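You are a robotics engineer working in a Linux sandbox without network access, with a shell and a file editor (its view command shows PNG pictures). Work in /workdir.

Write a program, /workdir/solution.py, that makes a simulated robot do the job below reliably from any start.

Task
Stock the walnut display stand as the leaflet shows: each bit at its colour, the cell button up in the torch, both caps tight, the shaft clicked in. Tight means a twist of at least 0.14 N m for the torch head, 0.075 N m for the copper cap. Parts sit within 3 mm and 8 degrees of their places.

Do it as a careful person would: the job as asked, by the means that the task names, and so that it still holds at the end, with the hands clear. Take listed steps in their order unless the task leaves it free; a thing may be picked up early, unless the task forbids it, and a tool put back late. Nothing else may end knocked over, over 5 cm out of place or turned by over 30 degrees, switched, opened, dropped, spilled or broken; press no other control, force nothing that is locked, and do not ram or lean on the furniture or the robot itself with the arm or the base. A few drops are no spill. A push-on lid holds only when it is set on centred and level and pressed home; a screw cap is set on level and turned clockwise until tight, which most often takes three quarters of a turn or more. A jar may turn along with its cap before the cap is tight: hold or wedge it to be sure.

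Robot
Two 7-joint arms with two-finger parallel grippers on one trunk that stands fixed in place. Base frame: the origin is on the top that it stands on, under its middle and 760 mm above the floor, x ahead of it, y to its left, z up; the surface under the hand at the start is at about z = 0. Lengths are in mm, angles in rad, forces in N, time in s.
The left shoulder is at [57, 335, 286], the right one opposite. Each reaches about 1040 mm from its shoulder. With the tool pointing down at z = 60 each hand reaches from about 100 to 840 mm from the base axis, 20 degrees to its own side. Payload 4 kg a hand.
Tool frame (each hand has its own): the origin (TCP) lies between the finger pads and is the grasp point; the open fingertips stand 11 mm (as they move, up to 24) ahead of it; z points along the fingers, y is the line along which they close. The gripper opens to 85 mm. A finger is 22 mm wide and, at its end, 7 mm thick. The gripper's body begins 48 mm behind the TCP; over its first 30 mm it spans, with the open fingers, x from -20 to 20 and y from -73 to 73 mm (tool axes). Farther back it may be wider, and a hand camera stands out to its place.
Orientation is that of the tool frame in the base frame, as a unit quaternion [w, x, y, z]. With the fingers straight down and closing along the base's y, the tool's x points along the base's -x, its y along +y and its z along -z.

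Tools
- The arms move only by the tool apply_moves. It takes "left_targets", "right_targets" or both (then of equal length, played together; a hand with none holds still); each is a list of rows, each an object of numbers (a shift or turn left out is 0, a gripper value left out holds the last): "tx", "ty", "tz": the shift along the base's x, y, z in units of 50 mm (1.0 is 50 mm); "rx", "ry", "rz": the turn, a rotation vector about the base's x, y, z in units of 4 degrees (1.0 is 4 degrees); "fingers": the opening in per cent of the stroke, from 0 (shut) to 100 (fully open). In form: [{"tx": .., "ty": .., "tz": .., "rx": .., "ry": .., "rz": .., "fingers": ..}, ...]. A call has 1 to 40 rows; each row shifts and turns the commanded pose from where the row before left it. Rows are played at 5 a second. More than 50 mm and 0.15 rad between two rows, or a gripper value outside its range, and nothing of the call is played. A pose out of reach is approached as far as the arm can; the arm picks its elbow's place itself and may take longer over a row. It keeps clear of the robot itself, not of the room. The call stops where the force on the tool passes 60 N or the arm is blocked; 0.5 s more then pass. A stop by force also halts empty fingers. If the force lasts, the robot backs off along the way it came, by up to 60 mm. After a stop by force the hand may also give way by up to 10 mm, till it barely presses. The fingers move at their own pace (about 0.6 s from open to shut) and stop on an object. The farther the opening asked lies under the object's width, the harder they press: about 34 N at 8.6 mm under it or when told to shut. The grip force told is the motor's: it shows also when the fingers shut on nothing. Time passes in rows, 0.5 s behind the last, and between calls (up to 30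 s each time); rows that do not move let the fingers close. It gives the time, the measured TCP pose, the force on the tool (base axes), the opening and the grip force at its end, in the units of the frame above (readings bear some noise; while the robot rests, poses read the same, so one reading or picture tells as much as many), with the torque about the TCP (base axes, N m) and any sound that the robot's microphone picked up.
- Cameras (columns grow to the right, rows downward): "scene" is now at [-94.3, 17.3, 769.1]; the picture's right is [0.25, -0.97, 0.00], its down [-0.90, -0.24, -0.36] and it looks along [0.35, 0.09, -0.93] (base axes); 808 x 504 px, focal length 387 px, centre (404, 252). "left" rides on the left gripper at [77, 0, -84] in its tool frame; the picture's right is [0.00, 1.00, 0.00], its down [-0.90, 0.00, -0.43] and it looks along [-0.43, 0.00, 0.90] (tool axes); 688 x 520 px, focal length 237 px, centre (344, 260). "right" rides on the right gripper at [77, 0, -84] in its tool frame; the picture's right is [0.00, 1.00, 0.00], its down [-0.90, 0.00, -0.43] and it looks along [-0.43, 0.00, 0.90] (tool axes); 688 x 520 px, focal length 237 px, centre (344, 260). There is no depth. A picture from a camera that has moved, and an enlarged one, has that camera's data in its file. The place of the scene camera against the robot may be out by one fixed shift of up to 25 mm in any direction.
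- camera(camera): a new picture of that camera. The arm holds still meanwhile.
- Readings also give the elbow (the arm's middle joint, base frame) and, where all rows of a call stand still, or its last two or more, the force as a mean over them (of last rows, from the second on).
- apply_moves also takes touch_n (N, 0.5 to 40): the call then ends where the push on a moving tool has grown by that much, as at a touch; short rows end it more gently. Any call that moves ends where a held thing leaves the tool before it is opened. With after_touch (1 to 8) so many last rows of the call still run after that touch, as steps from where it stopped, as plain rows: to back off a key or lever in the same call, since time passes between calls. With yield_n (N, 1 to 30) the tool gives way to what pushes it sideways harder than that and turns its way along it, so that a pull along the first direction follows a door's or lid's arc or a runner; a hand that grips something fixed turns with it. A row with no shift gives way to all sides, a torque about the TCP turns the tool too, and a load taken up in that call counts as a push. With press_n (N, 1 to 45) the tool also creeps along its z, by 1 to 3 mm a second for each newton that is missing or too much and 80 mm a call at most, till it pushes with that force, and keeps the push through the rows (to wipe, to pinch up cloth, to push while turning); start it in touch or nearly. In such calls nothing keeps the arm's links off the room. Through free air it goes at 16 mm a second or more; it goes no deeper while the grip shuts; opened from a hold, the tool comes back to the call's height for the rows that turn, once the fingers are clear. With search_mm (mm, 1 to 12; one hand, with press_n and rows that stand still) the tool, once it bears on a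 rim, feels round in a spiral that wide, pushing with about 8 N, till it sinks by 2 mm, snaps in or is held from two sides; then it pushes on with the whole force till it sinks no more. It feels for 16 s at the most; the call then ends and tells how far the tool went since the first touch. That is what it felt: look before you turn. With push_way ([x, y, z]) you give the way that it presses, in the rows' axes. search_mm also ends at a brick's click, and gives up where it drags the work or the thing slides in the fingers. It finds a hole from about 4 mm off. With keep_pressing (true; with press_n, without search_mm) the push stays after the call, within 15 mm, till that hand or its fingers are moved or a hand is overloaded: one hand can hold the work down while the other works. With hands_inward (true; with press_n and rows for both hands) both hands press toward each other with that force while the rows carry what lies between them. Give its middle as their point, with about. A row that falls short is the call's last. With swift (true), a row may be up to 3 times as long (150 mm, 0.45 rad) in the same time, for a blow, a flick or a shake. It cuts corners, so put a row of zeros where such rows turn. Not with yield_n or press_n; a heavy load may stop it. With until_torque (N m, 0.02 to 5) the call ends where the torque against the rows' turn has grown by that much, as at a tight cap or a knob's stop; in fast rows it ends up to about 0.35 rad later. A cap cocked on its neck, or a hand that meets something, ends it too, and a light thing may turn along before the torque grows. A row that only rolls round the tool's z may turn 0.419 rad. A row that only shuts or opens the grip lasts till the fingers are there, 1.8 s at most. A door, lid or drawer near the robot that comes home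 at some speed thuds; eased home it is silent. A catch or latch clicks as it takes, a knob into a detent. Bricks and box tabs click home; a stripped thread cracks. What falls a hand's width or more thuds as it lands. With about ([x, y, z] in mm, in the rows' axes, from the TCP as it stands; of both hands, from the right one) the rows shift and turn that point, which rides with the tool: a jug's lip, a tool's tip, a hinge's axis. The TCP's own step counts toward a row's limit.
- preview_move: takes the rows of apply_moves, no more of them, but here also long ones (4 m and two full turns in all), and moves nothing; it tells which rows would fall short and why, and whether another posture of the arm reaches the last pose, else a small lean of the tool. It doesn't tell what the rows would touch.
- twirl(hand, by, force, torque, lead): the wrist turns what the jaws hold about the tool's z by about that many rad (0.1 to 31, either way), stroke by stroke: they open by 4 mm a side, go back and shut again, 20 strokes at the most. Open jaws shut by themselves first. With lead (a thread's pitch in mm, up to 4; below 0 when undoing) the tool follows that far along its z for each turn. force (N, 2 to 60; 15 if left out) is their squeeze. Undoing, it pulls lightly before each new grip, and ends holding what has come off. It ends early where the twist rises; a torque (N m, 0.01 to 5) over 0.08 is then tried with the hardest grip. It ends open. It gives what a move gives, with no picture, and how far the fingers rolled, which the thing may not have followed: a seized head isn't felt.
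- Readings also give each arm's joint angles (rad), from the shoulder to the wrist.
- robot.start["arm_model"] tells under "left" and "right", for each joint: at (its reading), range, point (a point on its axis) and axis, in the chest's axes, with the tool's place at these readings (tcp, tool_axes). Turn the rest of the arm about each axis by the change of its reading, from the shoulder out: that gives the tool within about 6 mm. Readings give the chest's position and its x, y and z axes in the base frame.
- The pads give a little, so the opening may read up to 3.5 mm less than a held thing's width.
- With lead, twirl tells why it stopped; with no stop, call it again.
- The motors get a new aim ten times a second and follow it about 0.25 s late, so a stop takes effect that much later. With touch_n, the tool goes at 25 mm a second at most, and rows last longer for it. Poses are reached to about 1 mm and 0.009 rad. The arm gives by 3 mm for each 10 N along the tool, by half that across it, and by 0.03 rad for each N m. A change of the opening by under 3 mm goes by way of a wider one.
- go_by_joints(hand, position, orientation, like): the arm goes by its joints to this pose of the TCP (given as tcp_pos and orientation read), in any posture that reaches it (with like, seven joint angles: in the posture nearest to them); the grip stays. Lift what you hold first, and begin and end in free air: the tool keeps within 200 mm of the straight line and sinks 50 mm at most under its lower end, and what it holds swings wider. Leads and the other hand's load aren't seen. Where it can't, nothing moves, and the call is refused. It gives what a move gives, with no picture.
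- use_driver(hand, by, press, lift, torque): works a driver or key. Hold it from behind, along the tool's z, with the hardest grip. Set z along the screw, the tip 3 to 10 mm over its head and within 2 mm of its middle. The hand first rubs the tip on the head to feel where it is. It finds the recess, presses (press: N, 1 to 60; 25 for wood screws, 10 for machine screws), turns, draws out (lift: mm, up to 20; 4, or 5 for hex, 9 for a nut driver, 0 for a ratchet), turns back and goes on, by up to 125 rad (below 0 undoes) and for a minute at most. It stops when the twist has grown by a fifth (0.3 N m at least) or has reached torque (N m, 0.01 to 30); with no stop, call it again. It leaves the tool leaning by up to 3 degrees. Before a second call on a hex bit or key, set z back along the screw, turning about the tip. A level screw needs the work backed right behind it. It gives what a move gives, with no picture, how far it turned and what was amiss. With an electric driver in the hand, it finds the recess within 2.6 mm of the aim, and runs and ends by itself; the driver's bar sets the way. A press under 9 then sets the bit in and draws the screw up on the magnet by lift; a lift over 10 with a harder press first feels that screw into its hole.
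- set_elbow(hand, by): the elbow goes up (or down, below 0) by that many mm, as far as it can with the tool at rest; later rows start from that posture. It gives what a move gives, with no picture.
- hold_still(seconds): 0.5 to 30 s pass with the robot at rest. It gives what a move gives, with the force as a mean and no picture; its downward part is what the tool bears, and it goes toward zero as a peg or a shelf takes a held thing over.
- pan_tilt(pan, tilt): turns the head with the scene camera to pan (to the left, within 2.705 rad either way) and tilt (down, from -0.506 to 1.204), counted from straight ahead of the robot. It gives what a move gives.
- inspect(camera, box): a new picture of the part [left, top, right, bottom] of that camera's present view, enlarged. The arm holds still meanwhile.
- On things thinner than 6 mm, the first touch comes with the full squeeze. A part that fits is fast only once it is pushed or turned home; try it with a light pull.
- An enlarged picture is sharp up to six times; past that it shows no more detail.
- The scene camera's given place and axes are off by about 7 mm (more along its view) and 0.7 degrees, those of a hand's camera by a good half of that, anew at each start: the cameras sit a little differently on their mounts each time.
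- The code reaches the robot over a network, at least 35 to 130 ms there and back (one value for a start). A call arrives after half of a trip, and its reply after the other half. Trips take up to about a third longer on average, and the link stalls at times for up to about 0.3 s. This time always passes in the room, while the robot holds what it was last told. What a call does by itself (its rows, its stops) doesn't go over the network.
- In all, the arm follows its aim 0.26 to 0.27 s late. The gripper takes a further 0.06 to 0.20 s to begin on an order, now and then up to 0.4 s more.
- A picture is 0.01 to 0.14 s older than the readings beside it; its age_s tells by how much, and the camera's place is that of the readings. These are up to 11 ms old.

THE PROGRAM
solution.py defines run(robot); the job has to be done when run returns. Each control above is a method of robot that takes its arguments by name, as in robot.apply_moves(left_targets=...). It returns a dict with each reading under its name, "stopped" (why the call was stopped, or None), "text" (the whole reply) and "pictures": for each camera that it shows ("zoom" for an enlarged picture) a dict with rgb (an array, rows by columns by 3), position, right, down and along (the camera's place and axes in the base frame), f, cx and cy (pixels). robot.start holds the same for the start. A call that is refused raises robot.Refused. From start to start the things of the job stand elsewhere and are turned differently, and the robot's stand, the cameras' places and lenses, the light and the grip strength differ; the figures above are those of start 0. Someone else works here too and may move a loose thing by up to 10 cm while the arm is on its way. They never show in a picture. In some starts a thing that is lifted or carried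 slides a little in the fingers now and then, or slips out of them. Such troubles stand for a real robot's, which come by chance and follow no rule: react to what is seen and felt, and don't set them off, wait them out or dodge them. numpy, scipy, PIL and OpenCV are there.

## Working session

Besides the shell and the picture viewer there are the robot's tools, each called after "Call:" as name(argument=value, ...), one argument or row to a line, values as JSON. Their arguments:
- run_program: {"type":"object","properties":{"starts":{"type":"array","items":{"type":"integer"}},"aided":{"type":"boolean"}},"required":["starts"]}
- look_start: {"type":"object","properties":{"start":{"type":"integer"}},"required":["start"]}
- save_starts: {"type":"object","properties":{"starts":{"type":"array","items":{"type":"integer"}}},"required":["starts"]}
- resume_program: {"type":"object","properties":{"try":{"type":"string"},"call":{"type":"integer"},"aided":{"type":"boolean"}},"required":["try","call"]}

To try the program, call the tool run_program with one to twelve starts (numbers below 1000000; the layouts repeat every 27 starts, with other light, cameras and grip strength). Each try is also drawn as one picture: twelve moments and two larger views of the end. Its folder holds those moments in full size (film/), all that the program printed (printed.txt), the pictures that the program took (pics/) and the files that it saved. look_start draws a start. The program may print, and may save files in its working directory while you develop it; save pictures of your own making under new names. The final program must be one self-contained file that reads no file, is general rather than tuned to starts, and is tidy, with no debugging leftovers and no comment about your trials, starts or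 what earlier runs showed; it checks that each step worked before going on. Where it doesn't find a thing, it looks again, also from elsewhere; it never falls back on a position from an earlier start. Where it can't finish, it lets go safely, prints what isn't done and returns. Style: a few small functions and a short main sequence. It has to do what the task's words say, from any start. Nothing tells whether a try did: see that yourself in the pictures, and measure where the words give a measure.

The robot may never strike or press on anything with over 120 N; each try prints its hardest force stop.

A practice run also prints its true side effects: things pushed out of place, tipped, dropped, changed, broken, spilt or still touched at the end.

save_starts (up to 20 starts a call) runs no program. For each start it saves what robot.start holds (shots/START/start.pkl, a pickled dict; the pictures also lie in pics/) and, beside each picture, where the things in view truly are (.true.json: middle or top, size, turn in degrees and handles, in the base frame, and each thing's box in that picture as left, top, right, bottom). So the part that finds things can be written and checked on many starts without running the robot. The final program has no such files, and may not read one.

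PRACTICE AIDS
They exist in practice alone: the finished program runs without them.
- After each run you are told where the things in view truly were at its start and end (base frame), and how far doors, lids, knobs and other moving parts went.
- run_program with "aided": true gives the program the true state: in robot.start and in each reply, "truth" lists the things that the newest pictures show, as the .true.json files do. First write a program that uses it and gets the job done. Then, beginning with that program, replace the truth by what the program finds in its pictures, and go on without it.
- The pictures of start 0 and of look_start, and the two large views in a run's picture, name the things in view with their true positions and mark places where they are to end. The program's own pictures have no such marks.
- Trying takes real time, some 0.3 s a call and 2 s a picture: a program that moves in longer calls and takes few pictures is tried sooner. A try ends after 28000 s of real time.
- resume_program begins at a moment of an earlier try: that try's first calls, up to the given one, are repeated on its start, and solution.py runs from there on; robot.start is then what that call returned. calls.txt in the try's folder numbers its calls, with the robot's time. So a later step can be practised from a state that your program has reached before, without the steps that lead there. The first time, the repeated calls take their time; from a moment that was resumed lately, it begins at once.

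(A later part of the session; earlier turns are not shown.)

```bash
cd /workdir/dev; cat build.sh; cat hook.py; ./build.sh "{'maxbad':14}"; wc -l ../solution.py; df -h /workdir | tail -1; du -sh /workdir/runs
```

```text
#!/bin/bash
# usage: build.sh [clean | python dict]
cd /workdir/dev; cat src/[a-z]_*.py > main.py
if [ "$1" = clean ]; then cp main.py ../solution.py; else (cat main.py; sed "s|^#CFG|_CFG = ${1:-{\}}|" hook.py) > ../solution.py; fi
python3 -m py_compile ../solution.py && wc -l main.py


# ================================================================ development hook
import pickle as _pk, json as _json, os as _os, time as _time, traceback as _tb, io as _io
np.set_printoptions(suppress=True, linewidth=250, precision=2)
_CFG = {}
#CFG
_S = dict(n=0, clock=0, log=None, rec=[], bench=None, depth=0, truth={}, armed=None, dropped=set(), imgs={})
def _log(*a):
    if _S['log']: _print(f"[{_S['n']:3d} {_S['clock']:6.1f}]", *a, file=_S['log'], flush=True)
def _p(T):
    if T is None: return 'None'
    tilt = np.arccos(np.clip(T[2, 2], -1, 1)) / DEG
    if 10 < tilt < 170: return f"({T[0,3]:.1f},{T[1,3]:.1f},{T[2,3]:.1f} z>{np.arctan2(T[1,2],T[0,2])/DEG:.0f} t{tilt:.1f} r{np.arctan2(T[2,1],-T[2,0])/DEG:.0f})"
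    return f"({T[0,3]:.1f},{T[1,3]:.1f},{T[2,3]:.1f} y{np.arctan2(-T[0,1],T[1,1])/DEG:.1f} t{tilt:.1f})"
def _tr(part):
    key = {'cell': 'purple cell', 'pen': 'pocket pen', 'pry bar': 'mini pry bar'}.get(part.name, part.name)
    t = next((v for k, v in _S['truth'].items() if k.endswith(key)), None)
    if not t or part.local is None: return ''
    return f" TRUE off {part.middle - t['centre']} tilt {t['tilt']} yaw {t['yaw']}"
class _Rec:
    def __init__(s, robot): s._r = robot; s.start = robot.start; s.Refused = robot.Refused
    def __getattr__(s, name):
        def f(**kw):
            side = kw.get('hand') or kw.get('camera') or ('left' if 'left_targets' in kw else 'right')
            rows = kw.get(side + '_targets', [])
            if name == 'apply_moves' and _S['armed'] and len(rows) >= 4 and 'touch_n' not in kw:
                span, _S['armed'] = _S['armed'], None; k = int(_S['rng'].integers(1, len(rows) - 1))
                rows = [dict(r) for r in rows[:k + 2]]; rows[k]['fingers'] = min((span + 12) / .85, 100)
                _log('FORCED DROP'); f(**{side + '_targets': rows}); r = f(**{side + '_targets': [{'fingers': 0}]}); r['stopped'] = 'drop'; return r
            try: r = getattr(s._r, name)(**kw)
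            except s.Refused as e:
                _log('REFUSED', name, str(e)[:300]); raise
            _S['n'] += 1; _S['clock'] = r.get('clock', _S['clock'])
            tr = r.get('truth')
            for t in (tr.get('things', []) if isinstance(tr, dict) else tr or []): _S['truth'][t['name']] = t
            q = dict(r); q['pictures'] = {k: {**v, 'rgb': cv2.imencode('.png', np.asarray(v['rgb']))[1]} for k, v in r.get('pictures', {}).items()}
            if _S.get('recf'): _pk.dump((name, kw, q), _S['recf']); _S['recf'].flush()
            if name == 'preview_move':
                if 'short' in r['text']: _log('preview', r['text'][:420])
            elif name != 'inspect':
                extra = [l for l in r['text'].split('\n') if not l.startswith(('left_', 'right_', 'chest', 'head', 'clock', 'left j', 'right j', 'truth'))]
                _log('  ', side[0], name[:5], len(rows), {k: v for k, v in kw.items() if k in ('touch_n', 'press_n', 'search_mm', 'by', 'torque')} or '', r[side + '_tcp_pos'], 'F', r[side + '_ft_force'], 'o', r[side + '_opening'], 'j7', round(r[side + '_joint angles'][6], 1), ' | '.join(extra).split('; the commanded pose')[0].replace('the force on the tool changed by as much as was asked', 'TOUCH')[:330])
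            return r
        return f
_QUIET = ('find_board', 'examine', 'slide', 'refit', 'fit_load', 'fit_roll')
def _wrap(name, show, before=None):
    f = globals()[name]
    def g(*a, **k):
        if before: before(*a, **k)
        t = _time.process_time(); _S['depth'] += name in _QUIET
        try: r = f(*a, **k)
        finally: _S['depth'] -= name in _QUIET
        if _S['depth'] == 0 and show and (m := show(r, *a, **k)): _log(name, m, f'{_time.process_time()-t:.1f}s')
        return r
    g.__wrapped__ = f; globals()[name] = g
_wrap('find_board', lambda r, v, t, *a, **k: f'{t.name} {r:.2f} {_p(t.local)}')
_wrap('slide', lambda r, v, t, *a, **k: f'{t.name} {r:.2f} {_p(t.pose)}')
_wrap('refit', lambda r, v, t, *a, **k: f'{t.name} {r:.2f} {_p(t.pose)}{_tr(t)}')
_wrap('support', lambda r, v, t, *a, **k: f'{[x.name for x in t][:2]} {r:.2f}' if len(v) == 1 else None)
_wrap('fit_freely', None)
_wrap('examine', lambda r, c, v, t, s, o: f'{t.name} {r:.2f} sup {support(v,[t],o):.2f} views {len(v)} {_p(t.pose)}{_tr(t)}')
_wrap('settle', lambda r, b, t: f'{t.name} {t.parent and t.parent.name} {_p(t.pose)}{_tr(t)}')
_wrap('leads_for', lambda r, c, t, *a: f'{t.name} {np.round(r).astype(int).tolist()}')
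_wrap('plan_move', lambda r, b, t: 'none' if r is None else f'{t.name} {r.hand.side} cost {r.cost:.1f} pick{_p(t.pose@r.grip.tool)} put{_p(r.goal.pose@r.grip.tool)} span {r.grip.span:.1f} to {r.goal.parent and r.goal.parent.name} drop {r.goal.drop:.0f}')
_wrap('insert', lambda r, b, h, g, tool: f'{h.load.name} {r} off {(h.measured-tool)[:3,3]} depth {g.depth}')
_wrap('set_on', lambda r, b, h, g, tool: f'{h.load.name} {r} off {(h.measured-tool)[:3,3]}')
def _b4(v, p, *a): _S['was'] = p.pose
_wrap('fit_load', None)
_wrap("fit_swing", lambda r, v, p, o: f"{p.name} moved {v.tool[:3,:3].T@(p.pose-_S['was'])[:3,3]}" if np.abs(p.pose-_S['was']).max() > 1e-6 else None, _b4)
_wrap('take_aim', lambda r, *a: _p(r))
_wrap('match_bits', lambda r, b, _: [(p.name, p.nest[:2], p.colour and round(p.colour[0])) for p in b.parts[10:16]])
_wrap('calibrate', lambda r, b, v: f'{r} {_p(b.stand.local)} ' + ' '.join(f'{(inv(LENS)@h.lens.local)[:3,3]}{turn_of(inv(LENS)@h.lens.local)/DEG}' for h in b.hands))
def _arm(bench, hand, goal):
    k = bench.parts.index(hand.load)
    if k in _CFG.get('drop', ()) and k not in _S['dropped']: _S['dropped'].add(k); _S['armed'] = hand.span
_wrap('put', None, _arm)
def _snap(bench, part, title='====='):
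    _log(title, part.name)
    if not _S.get('recf'): return
    class P(_pk.Pickler):
        def persistent_id(s, o):
            if isinstance(o, np.ndarray) and o.shape == (520, 688, 3):
                if id(o) not in _S['imgs']:
                    _S['imgs'][id(o)] = (o, f"img{len(_S['imgs'])}.npy"); np.save('snap/' + _S['imgs'][id(o)][1], o.astype(np.float16))
                return _S['imgs'][id(o)][1]
            return 'robot' if isinstance(o, _Rec) else o.__name__ if isinstance(o, type) and o.__name__ in _CLS else None
    _os.makedirs('snap', exist_ok=True)
    with open(f"snap/{_S['n']}.pkl", 'wb') as f: P(f).dump((bench, bench.parts.index(part)))
_CLS = ('Bench', 'Hand', 'Thing', 'Part', 'Lens', 'View')
_wrap('stock', None, _snap)
_wrap('survey', None, lambda b, w, *a: _snap(b, w[0], '--- survey'))
def _load(path, robot):
    class U(_pk.Unpickler):
        def persistent_load(s, i): return robot if i == 'robot' else np.load(_os.path.dirname(path) + '/' + i).astype(np.float32) if i.endswith('.npy') else globals()[i]
    bench, k = U(open(path, 'rb')).load()
    for part, new in zip(bench.parts, make_parts(bench.stand, *bench.trays)):
        for key, value in vars(new).items():
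            if key not in ('parent', 'local', 'tray', 'holder', 'nest', 'colour', 'last'): setattr(part, key, value)
    bench.leaflet.solids = make_leaflet().solids
    return bench, k
_run, _print = run, print
def print(*a, **k):
    if 'file' in k: return _print(*a, **k)
    _log('PRINT', *a)
    if 'drop' in _CFG and 'slipped' in str(a[0]): return
    _print(f"{_S['clock']:.0f}s", *a); _S['bad'] = _S.get('bad', 0) + 1
    if _S['bad'] >= _CFG.get('maxbad', 99): raise RuntimeError('too many mishaps')
def run(robot):
    _S['log'] = open('log.txt', 'w'); _S['recf'] = open('rec.pkl', 'wb'); rr = _Rec(robot); t0 = _time.time()
    _pk.dump(('start', {}, dict(robot.start)), _S['recf'])
    _S['rng'] = np.random.default_rng(int(np.asarray(robot.start['pictures'].get('left', {'rgb': 0})['rgb']).sum()) + _CFG.get('seed', 0))
    if isinstance(_CFG.get('drop'), int): _CFG['drop'] = list(_S['rng'].choice(18, _CFG['drop'], replace=False))
    try:
        if robot.start['clock'] > 0:
            bench, k = _load(_CFG['snap'], rr); _S['n'] = int(_CFG['snap'].split('/')[-1][:-4])
            rr.start = dict(robot.start); rr.start['pictures'] = _pk.load(open('/workdir/shots/0/start.pkl', 'rb'))['pictures']
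            todo = _CFG.get('only', range(k, 18))
        elif 'only' in _CFG:
            bench = Bench(rr); get_bearings(bench); todo = _CFG['only']
        else: _run(rr); todo = None
        if todo is not None:
            if 'exp' in _CFG: exec(open('/workdir/dev/' + _CFG['exp']).read(), globals()); experiment(bench)
            for k in todo: stock(bench, bench.parts[k])
            _snap(bench, bench.parts[-1])
    except Exception as e:
        _log(_tb.format_exc()); _print(repr(e)[:150])
    _log('real', round(_time.time() - t0), 'cpu', round(_time.process_time()))
_wrap('fit_roll', lambda r, v, p, o, *a: f"fit_load {p.name} {support.__wrapped__([v],[p],o):.2f} moved {v.tool[:3,:3].T@(p.pose-_S['was'])[:3,3]} {v.tool[:3,:3].T@turn_of(p.pose@inv(_S['was']))/DEG}", _b4)
_wrap('refit_loose', lambda r, v, t, *a: f'{t.name} {r:.2f} {_p(t.pose)}')
2128 main.py
2258 ../solution.py
/dev/vda        252G  7.7G   74G  10% /
6.1G	/workdir/runs
```

Call:
run_program(
  starts=[190,191,193,194,196,197,198,201,202,203,204,207],
)

```text
start 190: the program ran to its end; ended at 880 s after 433 calls; force stops 0; side effects: none; picture: runs/032_start190/film.png
truly, at the start (base frame, mm): walnut display stand middle [259.0, -15.0, 16.0], turned -87.0 degrees; torch barrel middle [513.0, -258.0, 36.0], turned 36.0 degrees; driver handle middle [470.0, 262.0, 39.0], turned -86.0 degrees; copper capsule middle [241.0, -339.0, 26.0], turned -19.0 degrees; pocket pen middle [315.0, -277.0, 65.0], turned -90.0 degrees; mini pry bar middle [335.0, -305.0, 55.0], turned -90.0 degrees; purple cell middle [331.0, -245.0, 38.0], turned -90.0 degrees; bit rail middle [192.0, 235.0, 27.0], turned -89.0 degrees; long red bit middle [233.0, 236.0, 30.0], turned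 -89.0 degrees; long orange bit middle [272.0, 194.0, 30.0], turned -89.0 degrees; long green bit middle [232.0, 278.0, 30.0], turned -89.0 degrees; long white bit middle [234.0, 194.0, 30.0], turned -89.0 degrees; brass token middle [215.0, -292.0, 23.0], turned -90.0 degrees; torch head middle [273.0, -209.0, 34.0], turned -90.0 degrees; extension shaft middle [315.0, 207.0, 36.0], turned -89.0 degrees; copper cap middle [269.0, -257.0, 28.0], turned -90.0 degrees
truly, at the end (base frame, mm): walnut display stand middle [259.0, -15.0, 16.0], turned -87.0 degrees; torch barrel middle [281.0, 88.0, 46.0], turned -149.0 degrees; driver handle middle [284.0, 36.0, 49.0], turned 93.0 degrees; copper capsule middle [287.0, -14.0, 36.0], turned 88.0 degrees; pocket pen middle [290.0, -62.0, 70.0], turned -57.0 degrees; mini pry bar middle [291.0, -113.0, 60.0], turned -87.0 degrees; bit rail middle [229.0, 37.0, 34.0], turned -87.0 degrees; long red bit middle [229.0, 89.0, 54.0], turned -73.0 degrees; long orange bit middle [230.0, 69.0, 54.0], turned 123.0 degrees; long yellow bit middle [231.0, 48.0, 54.0], turned -102.0 degrees; long green bit middle [233.0, 27.0, 54.0], turned -147.0 degrees; long blue bit middle [234.0, 6.0, 54.0], turned 153.0 degrees; long white bit middle [235.0, -15.0, 54.0], turned -147.0 degrees; brass compass middle [235.0, -65.0, 35.0], turned -87.0 degrees; brass token middle [237.0, -121.0, 40.0], turned -87.0 degrees; torch head middle [281.0, 88.0, 89.0], turned -88.0 degrees
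880s The stand is stocked.

start 191: the program ran to its end; ended at 869 s after 424 calls; force stops 0; side effects: none; picture: runs/032_start191/film.png
truly, at the start (base frame, mm): walnut display stand middle [211.0, 44.0, 16.0], turned -51.0 degrees; torch barrel middle [329.0, -155.0, 41.0], turned -90.0 degrees; driver handle middle [397.0, 307.0, 39.0], turned 92.0 degrees; copper capsule middle [467.0, -270.0, 26.0], turned 179.0 degrees; pocket pen middle [315.0, -227.0, 65.0], turned -90.0 degrees; mini pry bar middle [335.0, -255.0, 55.0], turned -90.0 degrees; purple cell middle [471.0, -192.0, 33.0], turned -8.0 degrees; bit rail middle [210.0, 275.0, 27.0], turned -90.0 degrees; long red bit middle [251.0, 275.0, 30.0], turned -90.0 degrees; long orange bit middle [289.0, 233.0, 30.0], turned -90.0 degrees; long yellow bit middle [289.0, 317.0, 30.0], turned -90.0 degrees; long green bit middle [251.0, 317.0, 30.0], turned -90.0 degrees; long blue bit middle [289.0, 275.0, 30.0], turned -90.0 degrees; long white bit middle [251.0, 233.0, 30.0], turned -90.0 degrees; brass compass middle [217.0, -171.0, 28.0], turned -90.0 degrees; brass token middle [215.0, -242.0, 23.0], turned -90.0 degrees
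truly, at the end (base frame, mm): walnut display stand middle [211.0, 44.0, 16.0], turned -51.0 degrees; torch barrel middle [168.0, 140.0, 46.0], turned -54.0 degrees; driver handle middle [200.0, 100.0, 49.0], turned -51.0 degrees; copper capsule middle [232.0, 61.0, 36.0], turned -175.0 degrees; pocket pen middle [263.0, 23.0, 70.0], turned -51.0 degrees; mini pry bar middle [296.0, -17.0, 60.0], turned -51.0 degrees; bit rail middle [156.0, 69.0, 34.0], turned -51.0 degrees; long red bit middle [124.0, 112.0, 54.0], turned 145.0 degrees; long orange bit middle [138.0, 95.0, 54.0], turned -81.0 degrees; long yellow bit middle [151.0, 79.0, 54.0], turned 174.0 degrees; long green bit middle [164.0, 63.0, 54.0], turned -126.0 degrees; long blue bit middle [178.0, 47.0, 54.0], turned -171.0 degrees; long white bit middle [191.0, 30.0, 54.0], turned -111.0 degrees; brass compass middle [220.0, -11.0, 35.0], turned -51.0 degrees; brass token middle [255.0, -54.0, 40.0], turned -51.0 degrees; torch head middle [168.0, 140.0, 89.0], turned -83.0 degrees
869s The stand is stocked.

start 193: the program ran to its end; ended at 847 s after 414 calls; force stops 0; side effects: none; picture: runs/032_start193/film.png
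truly, at the start (base frame, mm): walnut display stand middle [249.0, -80.0, 16.0], turned -86.0 degrees; torch barrel middle [398.0, -318.0, 36.0], turned 71.0 degrees; driver handle middle [477.0, 194.0, 39.0], turned 162.0 degrees; copper capsule middle [356.0, -389.0, 26.0], turned -178.0 degrees; pocket pen middle [315.0, -327.0, 65.0], turned -90.0 degrees; mini pry bar middle [335.0, -355.0, 55.0], turned -90.0 degrees; purple cell middle [331.0, -295.0, 38.0], turned -90.0 degrees; bit rail middle [186.0, 164.0, 27.0], turned -84.0 degrees; long red bit middle [227.0, 168.0, 30.0], turned -84.0 degrees; long orange bit middle [269.0, 130.0, 30.0], turned -84.0 degrees; long yellow bit middle [260.0, 214.0, 30.0], turned -84.0 degrees; long green bit middle [223.0, 210.0, 30.0], turned -84.0 degrees; long blue bit middle [264.0, 172.0, 30.0], turned -84.0 degrees; long white bit middle [231.0, 126.0, 30.0], turned -84.0 degrees; brass compass middle [217.0, -271.0, 28.0], turned -90.0 degrees; brass token middle [215.0, -342.0, 23.0], turned -90.0 degrees
truly, at the end (base frame, mm): walnut display stand middle [249.0, -80.0, 16.0], turned -86.0 degrees; torch barrel middle [269.0, 24.0, 46.0], turned 91.0 degrees; driver handle middle [273.0, -27.0, 49.0], turned -26.0 degrees; copper capsule middle [277.0, -78.0, 36.0], turned -149.0 degrees; pocket pen middle [281.0, -126.0, 70.0], turned -56.0 degrees; mini pry bar middle [285.0, -177.0, 60.0], turned -86.0 degrees; purple cell middle [269.0, 24.0, 48.0], turned -81.0 degrees; bit rail middle [217.0, -27.0, 34.0], turned -86.0 degrees; long red bit middle [216.0, 25.0, 54.0], turned -71.0 degrees; long orange bit middle [218.0, 4.0, 54.0], turned 124.0 degrees; long yellow bit middle [219.0, -17.0,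 54.0], turned -100.0 degrees; long green bit middle [220.0, -38.0, 54.0], turned -145.0 degrees; long blue bit middle [222.0, -59.0, 54.0], turned -86.0 degrees; long white bit middle [224.0, -79.0, 54.0], turned -145.0 degrees; brass compass middle [226.0, -130.0, 35.0], turned -86.0 degrees; brass token middle [229.0, -185.0, 40.0], turned -86.0 degrees
847s The stand is stocked.

start 194: the program ran to its end; ended at 948 s after 453 calls; force stops 0; side effects: none; picture: runs/032_start194/film.png
truly, at the start (base frame, mm): walnut display stand middle [195.0, -11.0, 16.0], turned 118.0 degrees; torch barrel middle [338.0, 121.0, 36.0], turned -64.0 degrees; driver handle middle [375.0, 262.0, 39.0], turned -124.0 degrees; copper capsule middle [449.0, -319.0, 26.0], turned -72.0 degrees; pocket pen middle [314.0, -276.0, 65.0], turned -89.0 degrees; mini pry bar middle [335.0, -304.0, 55.0], turned -89.0 degrees; purple cell middle [389.0, -252.0, 33.0], turned 162.0 degrees; bit rail middle [203.0, 226.0, 27.0], turned -87.0 degrees; long red bit middle [244.0, 228.0, 30.0], turned -87.0 degrees; long orange bit middle [284.0, 188.0, 30.0], turned -87.0 degrees; long yellow bit middle [280.0, 272.0, 30.0], turned -87.0 degrees; long green bit middle [242.0, 270.0, 30.0], turned -87.0 degrees; long blue bit middle [282.0, 230.0, 30.0], turned -87.0 degrees; long white bit middle [246.0, 186.0, 30.0], turned -87.0 degrees; brass compass middle [215.0, -222.0, 28.0], turned -89.0 degrees; brass token middle [214.0, -292.0, 23.0], turned -89.0 degrees
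truly, at the end (base frame, mm): walnut display stand middle [195.0, -11.0, 16.0], turned 118.0 degrees; torch barrel middle [219.0, -114.0, 46.0], turned -64.0 degrees; driver handle middle [193.0, -68.0, 49.0], turned -122.0 degrees; copper capsule middle [170.0, -24.0, 36.0], turned -66.0 degrees; pocket pen middle [147.0, 18.0, 70.0], turned -32.0 degrees; mini pry bar middle [123.0, 64.0, 60.0], turned 118.0 degrees; purple cell middle [218.0, -114.0, 48.0], turned -97.0 degrees; bit rail middle [244.0, -47.0, 34.0], turned 118.0 degrees; long red bit middle [266.0, -93.0, 54.0], turned -92.0 degrees; long orange bit middle [256.0, -75.0, 54.0], turned -106.0 degrees; long yellow bit middle [246.0, -57.0, 54.0], turned -107.0 degrees; long green bit middle [237.0, -38.0, 54.0], turned 58.0 degrees; long blue bit middle [227.0, -20.0, 54.0], turned -77.0 degrees; long white bit middle [217.0, -2.0, 54.0], turned -61.0 degrees; brass compass middle [196.0, 43.0, 35.0], turned 118.0 degrees; brass token middle [170.0, 91.0, 40.0], turned 118.0 degrees
948s The stand is stocked.

start 196: the program ran to its end; ended at 863 s after 414 calls; force stops 0; side effects: none; picture: runs/032_start196/film.png
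truly, at the start (base frame, mm): walnut display stand middle [258.0, 1.0, 16.0], turned -88.0 degrees; torch barrel middle [329.0, -205.0, 41.0], turned -90.0 degrees; driver handle middle [418.0, 290.0, 39.0], turned 12.0 degrees; copper capsule middle [314.0, -339.0, 26.0], turned -142.0 degrees; pocket pen middle [315.0, -277.0, 65.0], turned -90.0 degrees; mini pry bar middle [335.0, -305.0, 55.0], turned -90.0 degrees; purple cell middle [459.0, -249.0, 33.0], turned 135.0 degrees; bit rail middle [185.0, 232.0, 27.0], turned -92.0 degrees; long red bit middle [225.0, 231.0, 30.0], turned -92.0 degrees; long orange bit middle [262.0, 187.0, 30.0], turned -92.0 degrees; long yellow bit middle [265.0, 271.0, 30.0], turned -92.0 degrees; long green bit middle [227.0, 273.0, 30.0], turned -92.0 degrees; long blue bit middle [263.0, 229.0, 30.0], turned -92.0 degrees; long white bit middle [224.0, 189.0, 30.0], turned -92.0 degrees; brass compass middle [217.0, -221.0, 28.0], turned -90.0 degrees; brass token middle [215.0, -292.0, 23.0], turned -90.0 degrees
truly, at the end (base frame, mm): walnut display stand middle [258.0, 1.0, 16.0], turned -88.0 degrees; torch barrel middle [282.0, 104.0, 46.0], turned -91.0 degrees; driver handle middle [284.0, 52.0, 49.0], turned 32.0 degrees; copper capsule middle [286.0, 2.0, 36.0], turned -92.0 degrees; pocket pen middle [288.0, -46.0, 70.0], turned -57.0 degrees; mini pry bar middle [291.0, -98.0, 60.0], turned -88.0 degrees; bit rail middle [229.0, 54.0, 34.0], turned -88.0 degrees; long red bit middle [229.0, 106.0, 54.0], turned -178.0 degrees; long orange bit middle [230.0, 86.0, 54.0], turned 122.0 degrees; long yellow bit middle [231.0, 65.0, 54.0], turned -178.0 degrees; long green bit middle [232.0, 44.0, 54.0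], turned -147.0 degrees; long blue bit middle [232.0, 23.0, 54.0], turned 153.0 degrees; long white bit middle [233.0, 2.0, 54.0], turned -148.0 degrees; brass compass middle [234.0, -49.0, 35.0], turned -88.0 degrees; brass token middle [235.0, -104.0, 40.0], turned -88.0 degrees; torch head middle [282.0, 104.0, 89.0], turned -99.0 degrees
863s The stand is stocked.

start 197: the program ran to its end; ended at 839 s after 412 calls; force stops 0; side effects: none; picture: runs/032_start197/film.png
truly, at the start (base frame, mm): walnut display stand middle [250.0, 46.0, 16.0], turned -95.0 degrees; torch barrel middle [329.0, -155.0, 41.0], turned -90.0 degrees; driver handle middle [352.0, 72.0, 39.0], turned 0.0 degrees; copper capsule middle [253.0, -290.0, 26.0], turned 71.0 degrees; pocket pen middle [315.0, -227.0, 65.0], turned -90.0 degrees; mini pry bar middle [335.0, -255.0, 55.0], turned -90.0 degrees; purple cell middle [371.0, -195.0, 33.0], turned 134.0 degrees; bit rail middle [195.0, 273.0, 27.0], turned -88.0 degrees; long red bit middle [236.0, 275.0, 30.0], turned -88.0 degrees; long orange bit middle [275.0, 234.0, 30.0], turned -88.0 degrees; long yellow bit middle [272.0, 318.0, 30.0], turned -88.0 degrees; long green bit middle [234.0, 317.0, 30.0], turned -88.0 degrees; long blue bit middle [274.0, 276.0, 30.0], turned -88.0 degrees; long white bit middle [237.0, 233.0, 30.0], turned -88.0 degrees; brass compass middle [217.0, -171.0, 28.0], turned -90.0 degrees; brass token middle [215.0, -242.0, 23.0], turned -90.0 degrees
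truly, at the end (base frame, mm): walnut display stand middle [250.0, 46.0, 16.0], turned -95.0 degrees; torch barrel middle [287.0, 146.0, 46.0], turned -98.0 degrees; driver handle middle [282.0, 94.0, 49.0], turned 85.0 degrees; copper capsule middle [278.0, 44.0, 36.0], turned 80.0 degrees; pocket pen middle [274.0, -4.0, 70.0], turned -62.0 degrees; mini pry bar middle [270.0, -55.0, 60.0], turned -95.0 degrees; purple cell middle [287.0, 145.0, 48.0], turned 150.0 degrees; bit rail middle [229.0, 103.0, 34.0], turned -95.0 degrees; long red bit middle [236.0, 155.0, 54.0], turned -81.0 degrees; long orange bit middle [234.0, 134.0, 54.0], turned 115.0 degrees; long yellow bit middle [232.0, 113.0, 54.0], turned -110.0 degrees; long green bit middle [230.0, 92.0, 54.0], turned -155.0 degrees; long blue bit middle [229.0, 71.0, 54.0], turned 146.0 degrees; long white bit middle [227.0, 50.0, 54.0], turned -154.0 degrees; brass compass middle [220.0, 1.0, 35.0], turned -95.0 degrees; brass token middle [214.0, -55.0, 40.0], turned -95.0 degrees
839s The stand is stocked.

start 198: the program ran to its end; ended at 844 s after 404 calls; force stops 0; side effects: none; picture: runs/032_start198/film.png
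truly, at the start (base frame, mm): walnut display stand middle [244.0, -6.0, 16.0], turned -63.0 degrees; torch barrel middle [329.0, -205.0, 41.0], turned -90.0 degrees; driver handle middle [398.0, 244.0, 39.0], turned -17.0 degrees; copper capsule middle [269.0, -301.0, 31.0], turned -90.0 degrees; pocket pen middle [315.0, -277.0, 65.0], turned -90.0 degrees; mini pry bar middle [335.0, -305.0, 55.0], turned -90.0 degrees; purple cell middle [437.0, -284.0, 33.0], turned -4.0 degrees; bit rail middle [210.0, 225.0, 27.0], turned -90.0 degrees; long red bit middle [251.0, 225.0, 30.0], turned -90.0 degrees; long orange bit middle [289.0, 183.0, 30.0], turned -90.0 degrees; long yellow bit middle [289.0, 267.0, 30.0], turned -90.0 degrees; long green bit middle [251.0, 267.0, 30.0], turned -90.0 degrees; long blue bit middle [289.0, 225.0, 30.0], turned -90.0 degrees; long white bit middle [251.0, 183.0, 30.0], turned -90.0 degrees; brass compass middle [217.0, -221.0, 28.0], turned -90.0 degrees; brass token middle [215.0, -292.0, 23.0], turned -90.0 degrees
truly, at the end (base frame, mm): walnut display stand middle [244.0, -6.0, 16.0], turned -63.0 degrees; torch barrel middle [222.0, 98.0, 46.0], turned -65.0 degrees; driver handle middle [246.0, 51.0, 49.0], turned -3.0 degrees; copper capsule middle [268.0, 7.0, 36.0], turned 170.0 degrees; pocket pen middle [291.0, -36.0, 70.0], turned -48.0 degrees; mini pry bar middle [313.0, -82.0, 60.0], turned -63.0 degrees; purple cell middle [222.0, 98.0, 48.0], turned 39.0 degrees; bit rail middle [195.0, 30.0, 34.0], turned -63.0 degrees; long red bit middle [173.0, 78.0, 54.0], turned -167.0 degrees; long orange bit middle [183.0, 59.0, 54.0], turned -92.0 degrees; long yellow bit middle [192.0, 40.0, 54.0], turned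 162.0 degrees; long green bit middle [202.0, 22.0, 54.0], turned -137.0 degrees; long blue bit middle [211.0, 3.0, 54.0], turned 177.0 degrees; long white bit middle [221.0, -15.0, 54.0], turned -123.0 degrees; brass compass middle [242.0, -61.0, 35.0], turned -63.0 degrees; brass token middle [266.0, -111.0, 40.0], turned -63.0 degrees
844s The stand is stocked.

start 201: the program ran to its end; ended at 900 s after 456 calls; force stops 0; side effects: none; picture: runs/032_start201/film.png
truly, at the start (base frame, mm): walnut display stand middle [190.0, 35.0, 16.0], turned -98.0 degrees; torch barrel middle [387.0, -211.0, 36.0], turned 4.0 degrees; driver handle middle [397.0, 327.0, 39.0], turned 121.0 degrees; copper capsule middle [351.0, -256.0, 26.0], turned -32.0 degrees; pocket pen middle [265.0, -227.0, 65.0], turned -90.0 degrees; mini pry bar middle [285.0, -255.0, 55.0], turned -90.0 degrees; purple cell middle [300.0, -109.0, 33.0], turned -172.0 degrees; bit rail middle [146.0, 282.0, 27.0], turned -87.0 degrees; long orange bit middle [227.0, 244.0, 30.0], turned -87.0 degrees; long yellow bit middle [223.0, 328.0, 30.0], turned -87.0 degrees; long blue bit middle [225.0, 286.0, 30.0], turned -87.0 degrees; brass compass middle [167.0, -171.0, 28.0], turned -90.0 degrees; brass token middle [165.0, -242.0, 23.0], turned -90.0 degrees; torch head middle [223.0, -159.0, 34.0], turned -90.0 degrees; extension shaft middle [270.0, 258.0, 36.0], turned -87.0 degrees; copper cap middle [219.0, -207.0, 28.0], turned -90.0 degrees
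truly, at the end (base frame, mm): walnut display stand middle [190.0, 35.0, 16.0], turned -98.0 degrees; driver handle middle [224.0, 81.0, 49.0], turned 22.0 degrees; pocket pen middle [211.0, -16.0, 70.0], turned -98.0 degrees; mini pry bar middle [203.0, -67.0, 60.0], turned -98.0 degrees; purple cell middle [233.0, 132.0, 48.0], turned -158.0 degrees; bit rail middle [170.0, 93.0, 34.0], turned -98.0 degrees; long orange bit middle [177.0, 123.0, 54.0], turned 127.0 degrees; long yellow bit middle [174.0, 103.0, 54.0], turned -173.0 degrees; long blue bit middle [168.0, 61.0, 54.0], turned 142.0 degrees; brass compass middle [156.0, -9.0, 35.0], turned -98.0 degrees; brass token middle [148.0, -63.0, 40.0], turned -98.0 degrees; extension shaft middle [224.0, 81.0, 104.0], turned -97.0 degrees; copper cap middle [218.0, 32.0, 63.0], turned -103.0 degrees; tin lid middle [420.0, -550.0, 57.0], turned -90.0 degrees; steel parts dish middle [310.0, 455.0, 21.0], turned -90.0 degrees; screw test block middle [230.0, -550.0, 10.0], turned -84.0 degrees
900s The stand is stocked.

start 202: the program ran to its end; ended at 849 s after 419 calls; force stops 0; side effects: none; picture: runs/032_start202/film.png
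truly, at the start (base frame, mm): walnut display stand middle [269.0, -28.0, 16.0], turned -95.0 degrees; torch barrel middle [372.0, -280.0, 36.0], turned -178.0 degrees; driver handle middle [322.0, 151.0, 39.0], turned 10.0 degrees; copper capsule middle [437.0, -310.0, 26.0], turned 7.0 degrees; pocket pen middle [315.0, -277.0, 65.0], turned -90.0 degrees; mini pry bar middle [335.0, -305.0, 55.0], turned -90.0 degrees; purple cell middle [448.0, -253.0, 33.0], turned -76.0 degrees; bit rail middle [187.0, 227.0, 27.0], turned -87.0 degrees; long red bit middle [228.0, 229.0, 30.0], turned -87.0 degrees; long orange bit middle [268.0, 189.0, 30.0], turned -87.0 degrees; long yellow bit middle [264.0, 273.0, 30.0], turned -87.0 degrees; long green bit middle [226.0, 271.0, 30.0], turned -87.0 degrees; long blue bit middle [266.0, 231.0, 30.0], turned -87.0 degrees; long white bit middle [230.0, 187.0, 30.0], turned -87.0 degrees; brass compass middle [217.0, -221.0, 28.0], turned -90.0 degrees; brass token middle [215.0, -290.0, 23.0], turned -90.0 degrees
truly, at the end (base frame, mm): walnut display stand middle [269.0, -28.0, 16.0], turned -95.0 degrees; torch barrel middle [305.0, 71.0, 46.0], turned -96.0 degrees; driver handle middle [301.0, 19.0, 49.0], turned 84.0 degrees; copper capsule middle [296.0, -30.0, 36.0], turned -39.0 degrees; pocket pen middle [292.0, -79.0, 70.0], turned -50.0 degrees; mini pry bar middle [288.0, -129.0, 60.0], turned -95.0 degrees; bit rail middle [247.0, 28.0, 34.0], turned -95.0 degrees; long red bit middle [254.0, 80.0, 54.0], turned 174.0 degrees; long orange bit middle [252.0, 59.0, 54.0], turned 115.0 degrees; long yellow bit middle [250.0, 38.0, 54.0], turned -110.0 degrees; long green bit middle [249.0, 17.0, 54.0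], turned -155.0 degrees; long blue bit middle [247.0, -4.0, 54.0], turned 145.0 degrees; long white bit middle [244.0, -25.0, 54.0], turned -155.0 degrees; brass compass middle [238.0, -74.0, 35.0], turned -95.0 degrees; brass token middle [232.0, -129.0, 40.0], turned -95.0 degrees; torch head middle [305.0, 71.0, 89.0], turned -94.0 degrees
849s The stand is stocked.

start 203: the program ran to its end; ended at 875 s after 458 calls; force stops 0; side effects: none; picture: runs/032_start203/film.png
truly, at the start (base frame, mm): walnut display stand middle [254.0, -28.0, 16.0], turned -86.0 degrees; torch barrel middle [385.0, -290.0, 36.0], turned 116.0 degrees; driver handle middle [462.0, 277.0, 39.0], turned 82.0 degrees; pocket pen middle [315.0, -277.0, 65.0], turned -90.0 degrees; mini pry bar middle [335.0, -305.0, 55.0], turned -90.0 degrees; purple cell middle [331.0, -245.0, 38.0], turned -90.0 degrees; bit rail middle [187.0, 217.0, 27.0], turned -90.0 degrees; long red bit middle [228.0, 216.0, 30.0], turned -90.0 degrees; long orange bit middle [266.0, 174.0, 30.0], turned -90.0 degrees; long yellow bit middle [266.0, 258.0, 30.0], turned -90.0 degrees; long green bit middle [228.0, 258.0, 30.0], turned -90.0 degrees; long blue bit middle [266.0, 216.0, 30.0], turned -90.0 degrees; long white bit middle [228.0, 174.0, 30.0], turned -90.0 degrees; brass compass middle [217.0, -221.0, 28.0], turned -90.0 degrees; torch head middle [273.0, -209.0, 34.0], turned -90.0 degrees; extension shaft middle [310.0, 186.0, 36.0], turned -90.0 degrees
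truly, at the end (base frame, mm): walnut display stand middle [254.0, -28.0, 16.0], turned -86.0 degrees; torch barrel middle [274.0, 75.0, 46.0], turned 151.0 degrees; driver handle middle [278.0, 24.0, 49.0], turned -86.0 degrees; pocket pen middle [283.0, -74.0, 70.0], turned -56.0 degrees; mini pry bar middle [289.0, -126.0, 60.0], turned -86.0 degrees; purple cell middle [274.0, 76.0, 48.0], turned -74.0 degrees; long red bit middle [220.0, 77.0, 54.0], turned -71.0 degrees; long orange bit middle [222.0, 56.0, 54.0], turned 124.0 degrees; long yellow bit middle [224.0, 35.0, 54.0], turned 139.0 degrees; long green bit middle [225.0, 14.0, 54.0], turned -145.0 degrees; long blue bit middle [227.0, -7.0, 54.0], turned 154.0 degrees; long white bit middle [228.0, -28.0, 54.0], turned -145.0 degrees; brass compass middle [230.0, -78.0, 35.0], turned -86.0 degrees; brass token middle [235.0, -134.0, 40.0], turned -86.0 degrees; torch head middle [274.0, 75.0, 89.0], turned -89.0 degrees; extension shaft middle [278.0, 24.0, 104.0], turned -85.0 degrees
875s The stand is stocked.

start 204: the program ran to its end; ended at 831 s after 401 calls; force stops 0; side effects: none; picture: runs/032_start204/film.png
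truly, at the start (base frame, mm): walnut display stand middle [270.0, -14.0, 16.0], turned -85.0 degrees; torch barrel middle [440.0, -267.0, 36.0], turned 65.0 degrees; driver handle middle [423.0, 253.0, 39.0], turned -43.0 degrees; copper capsule middle [193.0, -340.0, 26.0], turned 93.0 degrees; pocket pen middle [315.0, -277.0, 65.0], turned -90.0 degrees; mini pry bar middle [335.0, -305.0, 55.0], turned -90.0 degrees; purple cell middle [331.0, -245.0, 38.0], turned -90.0 degrees; bit rail middle [188.0, 240.0, 27.0], turned -96.0 degrees; long red bit middle [229.0, 236.0, 30.0], turned -96.0 degrees; long orange bit middle [262.0, 190.0, 30.0], turned -96.0 degrees; long yellow bit middle [271.0, 274.0, 30.0], turned -96.0 degrees; long green bit middle [233.0, 278.0, 30.0], turned -96.0 degrees; long blue bit middle [266.0, 232.0, 30.0], turned -96.0 degrees; long white bit middle [224.0, 194.0, 30.0], turned -96.0 degrees; brass compass middle [217.0, -221.0, 28.0], turned -90.0 degrees; brass token middle [215.0, -292.0, 23.0], turned -90.0 degrees
truly, at the end (base frame, mm): walnut display stand middle [270.0, -14.0, 16.0], turned -85.0 degrees; torch barrel middle [288.0, 90.0, 46.0], turned 93.0 degrees; driver handle middle [293.0, 39.0, 49.0], turned -145.0 degrees; pocket pen middle [302.0, -59.0, 70.0], turned -55.0 degrees; mini pry bar middle [307.0, -111.0, 60.0], turned -85.0 degrees; purple cell middle [288.0, 90.0, 48.0], turned -101.0 degrees; bit rail middle [237.0, 38.0, 34.0], turned -85.0 degrees; long red bit middle [235.0, 90.0, 54.0], turned 170.0 degrees; long orange bit middle [237.0, 70.0, 54.0], turned -114.0 degrees; long yellow bit middle [239.0, 49.0, 54.0], turned 141.0 degrees; long green bit middle [241.0, 27.0, 54.0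], turned -145.0 degrees; long blue bit middle [243.0, 7.0, 54.0], turned 155.0 degrees; long white bit middle [244.0, -14.0, 54.0], turned -144.0 degrees; brass compass middle [248.0, -64.0, 35.0], turned -84.0 degrees; brass token middle [252.0, -120.0, 40.0], turned -85.0 degrees; torch head middle [288.0, 90.0, 89.0], turned -86.0 degrees
831s The stand is stocked.

start 207: the program ran to its end; ended at 818 s after 406 calls; force stops 0; side effects: none; picture: runs/032_start207/film.png
truly, at the start (base frame, mm): walnut display stand middle [262.0, -12.0, 16.0], turned -109.0 degrees; torch barrel middle [329.0, -205.0, 41.0], turned -90.0 degrees; driver handle middle [470.0, 271.0, 39.0], turned -117.0 degrees; copper capsule middle [255.0, -342.0, 26.0], turned 174.0 degrees; pocket pen middle [315.0, -277.0, 65.0], turned -90.0 degrees; mini pry bar middle [335.0, -305.0, 55.0], turned -90.0 degrees; purple cell middle [456.0, -251.0, 33.0], turned -118.0 degrees; bit rail middle [210.0, 225.0, 27.0], turned -90.0 degrees; long red bit middle [251.0, 225.0, 30.0], turned -90.0 degrees; long orange bit middle [289.0, 183.0, 30.0], turned -90.0 degrees; long yellow bit middle [289.0, 267.0, 30.0], turned -90.0 degrees; long green bit middle [251.0, 267.0, 30.0], turned -90.0 degrees; long blue bit middle [289.0, 225.0, 30.0], turned -90.0 degrees; long white bit middle [251.0, 183.0, 30.0], turned -90.0 degrees; brass compass middle [217.0, -221.0, 28.0], turned -90.0 degrees; brass token middle [215.0, -292.0, 23.0], turned -90.0 degrees
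truly, at the end (base frame, mm): walnut display stand middle [262.0, -12.0, 16.0], turned -109.0 degrees; torch barrel middle [322.0, 75.0, 46.0], turned -112.0 degrees; driver handle middle [305.0, 26.0, 49.0], turned -169.0 degrees; copper capsule middle [288.0, -21.0, 36.0], turned -115.0 degrees; pocket pen middle [274.0, -66.0, 70.0], turned -49.0 degrees; mini pry bar middle [255.0, -116.0, 60.0], turned -109.0 degrees; bit rail middle [255.0, 48.0, 34.0], turned -109.0 degrees; long red bit middle [274.0, 97.0, 54.0], turned -79.0 degrees; long orange bit middle [267.0, 77.0, 54.0], turned -94.0 degrees; long yellow bit middle [260.0, 57.0, 54.0], turned 116.0 degrees; long green bit middle [253.0, 38.0, 54.0], turned 175.0 degrees; long blue bit middle [247.0, 18.0, 54.0], turned 131.0 degrees; long white bit middle [240.0, -2.0, 54.0], turned -169.0 degrees; brass compass middle [221.0, -49.0, 35.0], turned -109.0 degrees; brass token middle [201.0, -101.0, 40.0], turned -109.0 degrees; torch head middle [322.0, 75.0, 89.0], turned -96.0 degrees
818s The stand is stocked.
```

```bash
cd /workdir/dev; ./build.sh "{'maxbad':14,'drop':3,'seed':11}"
```

```text
2128 main.py
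```

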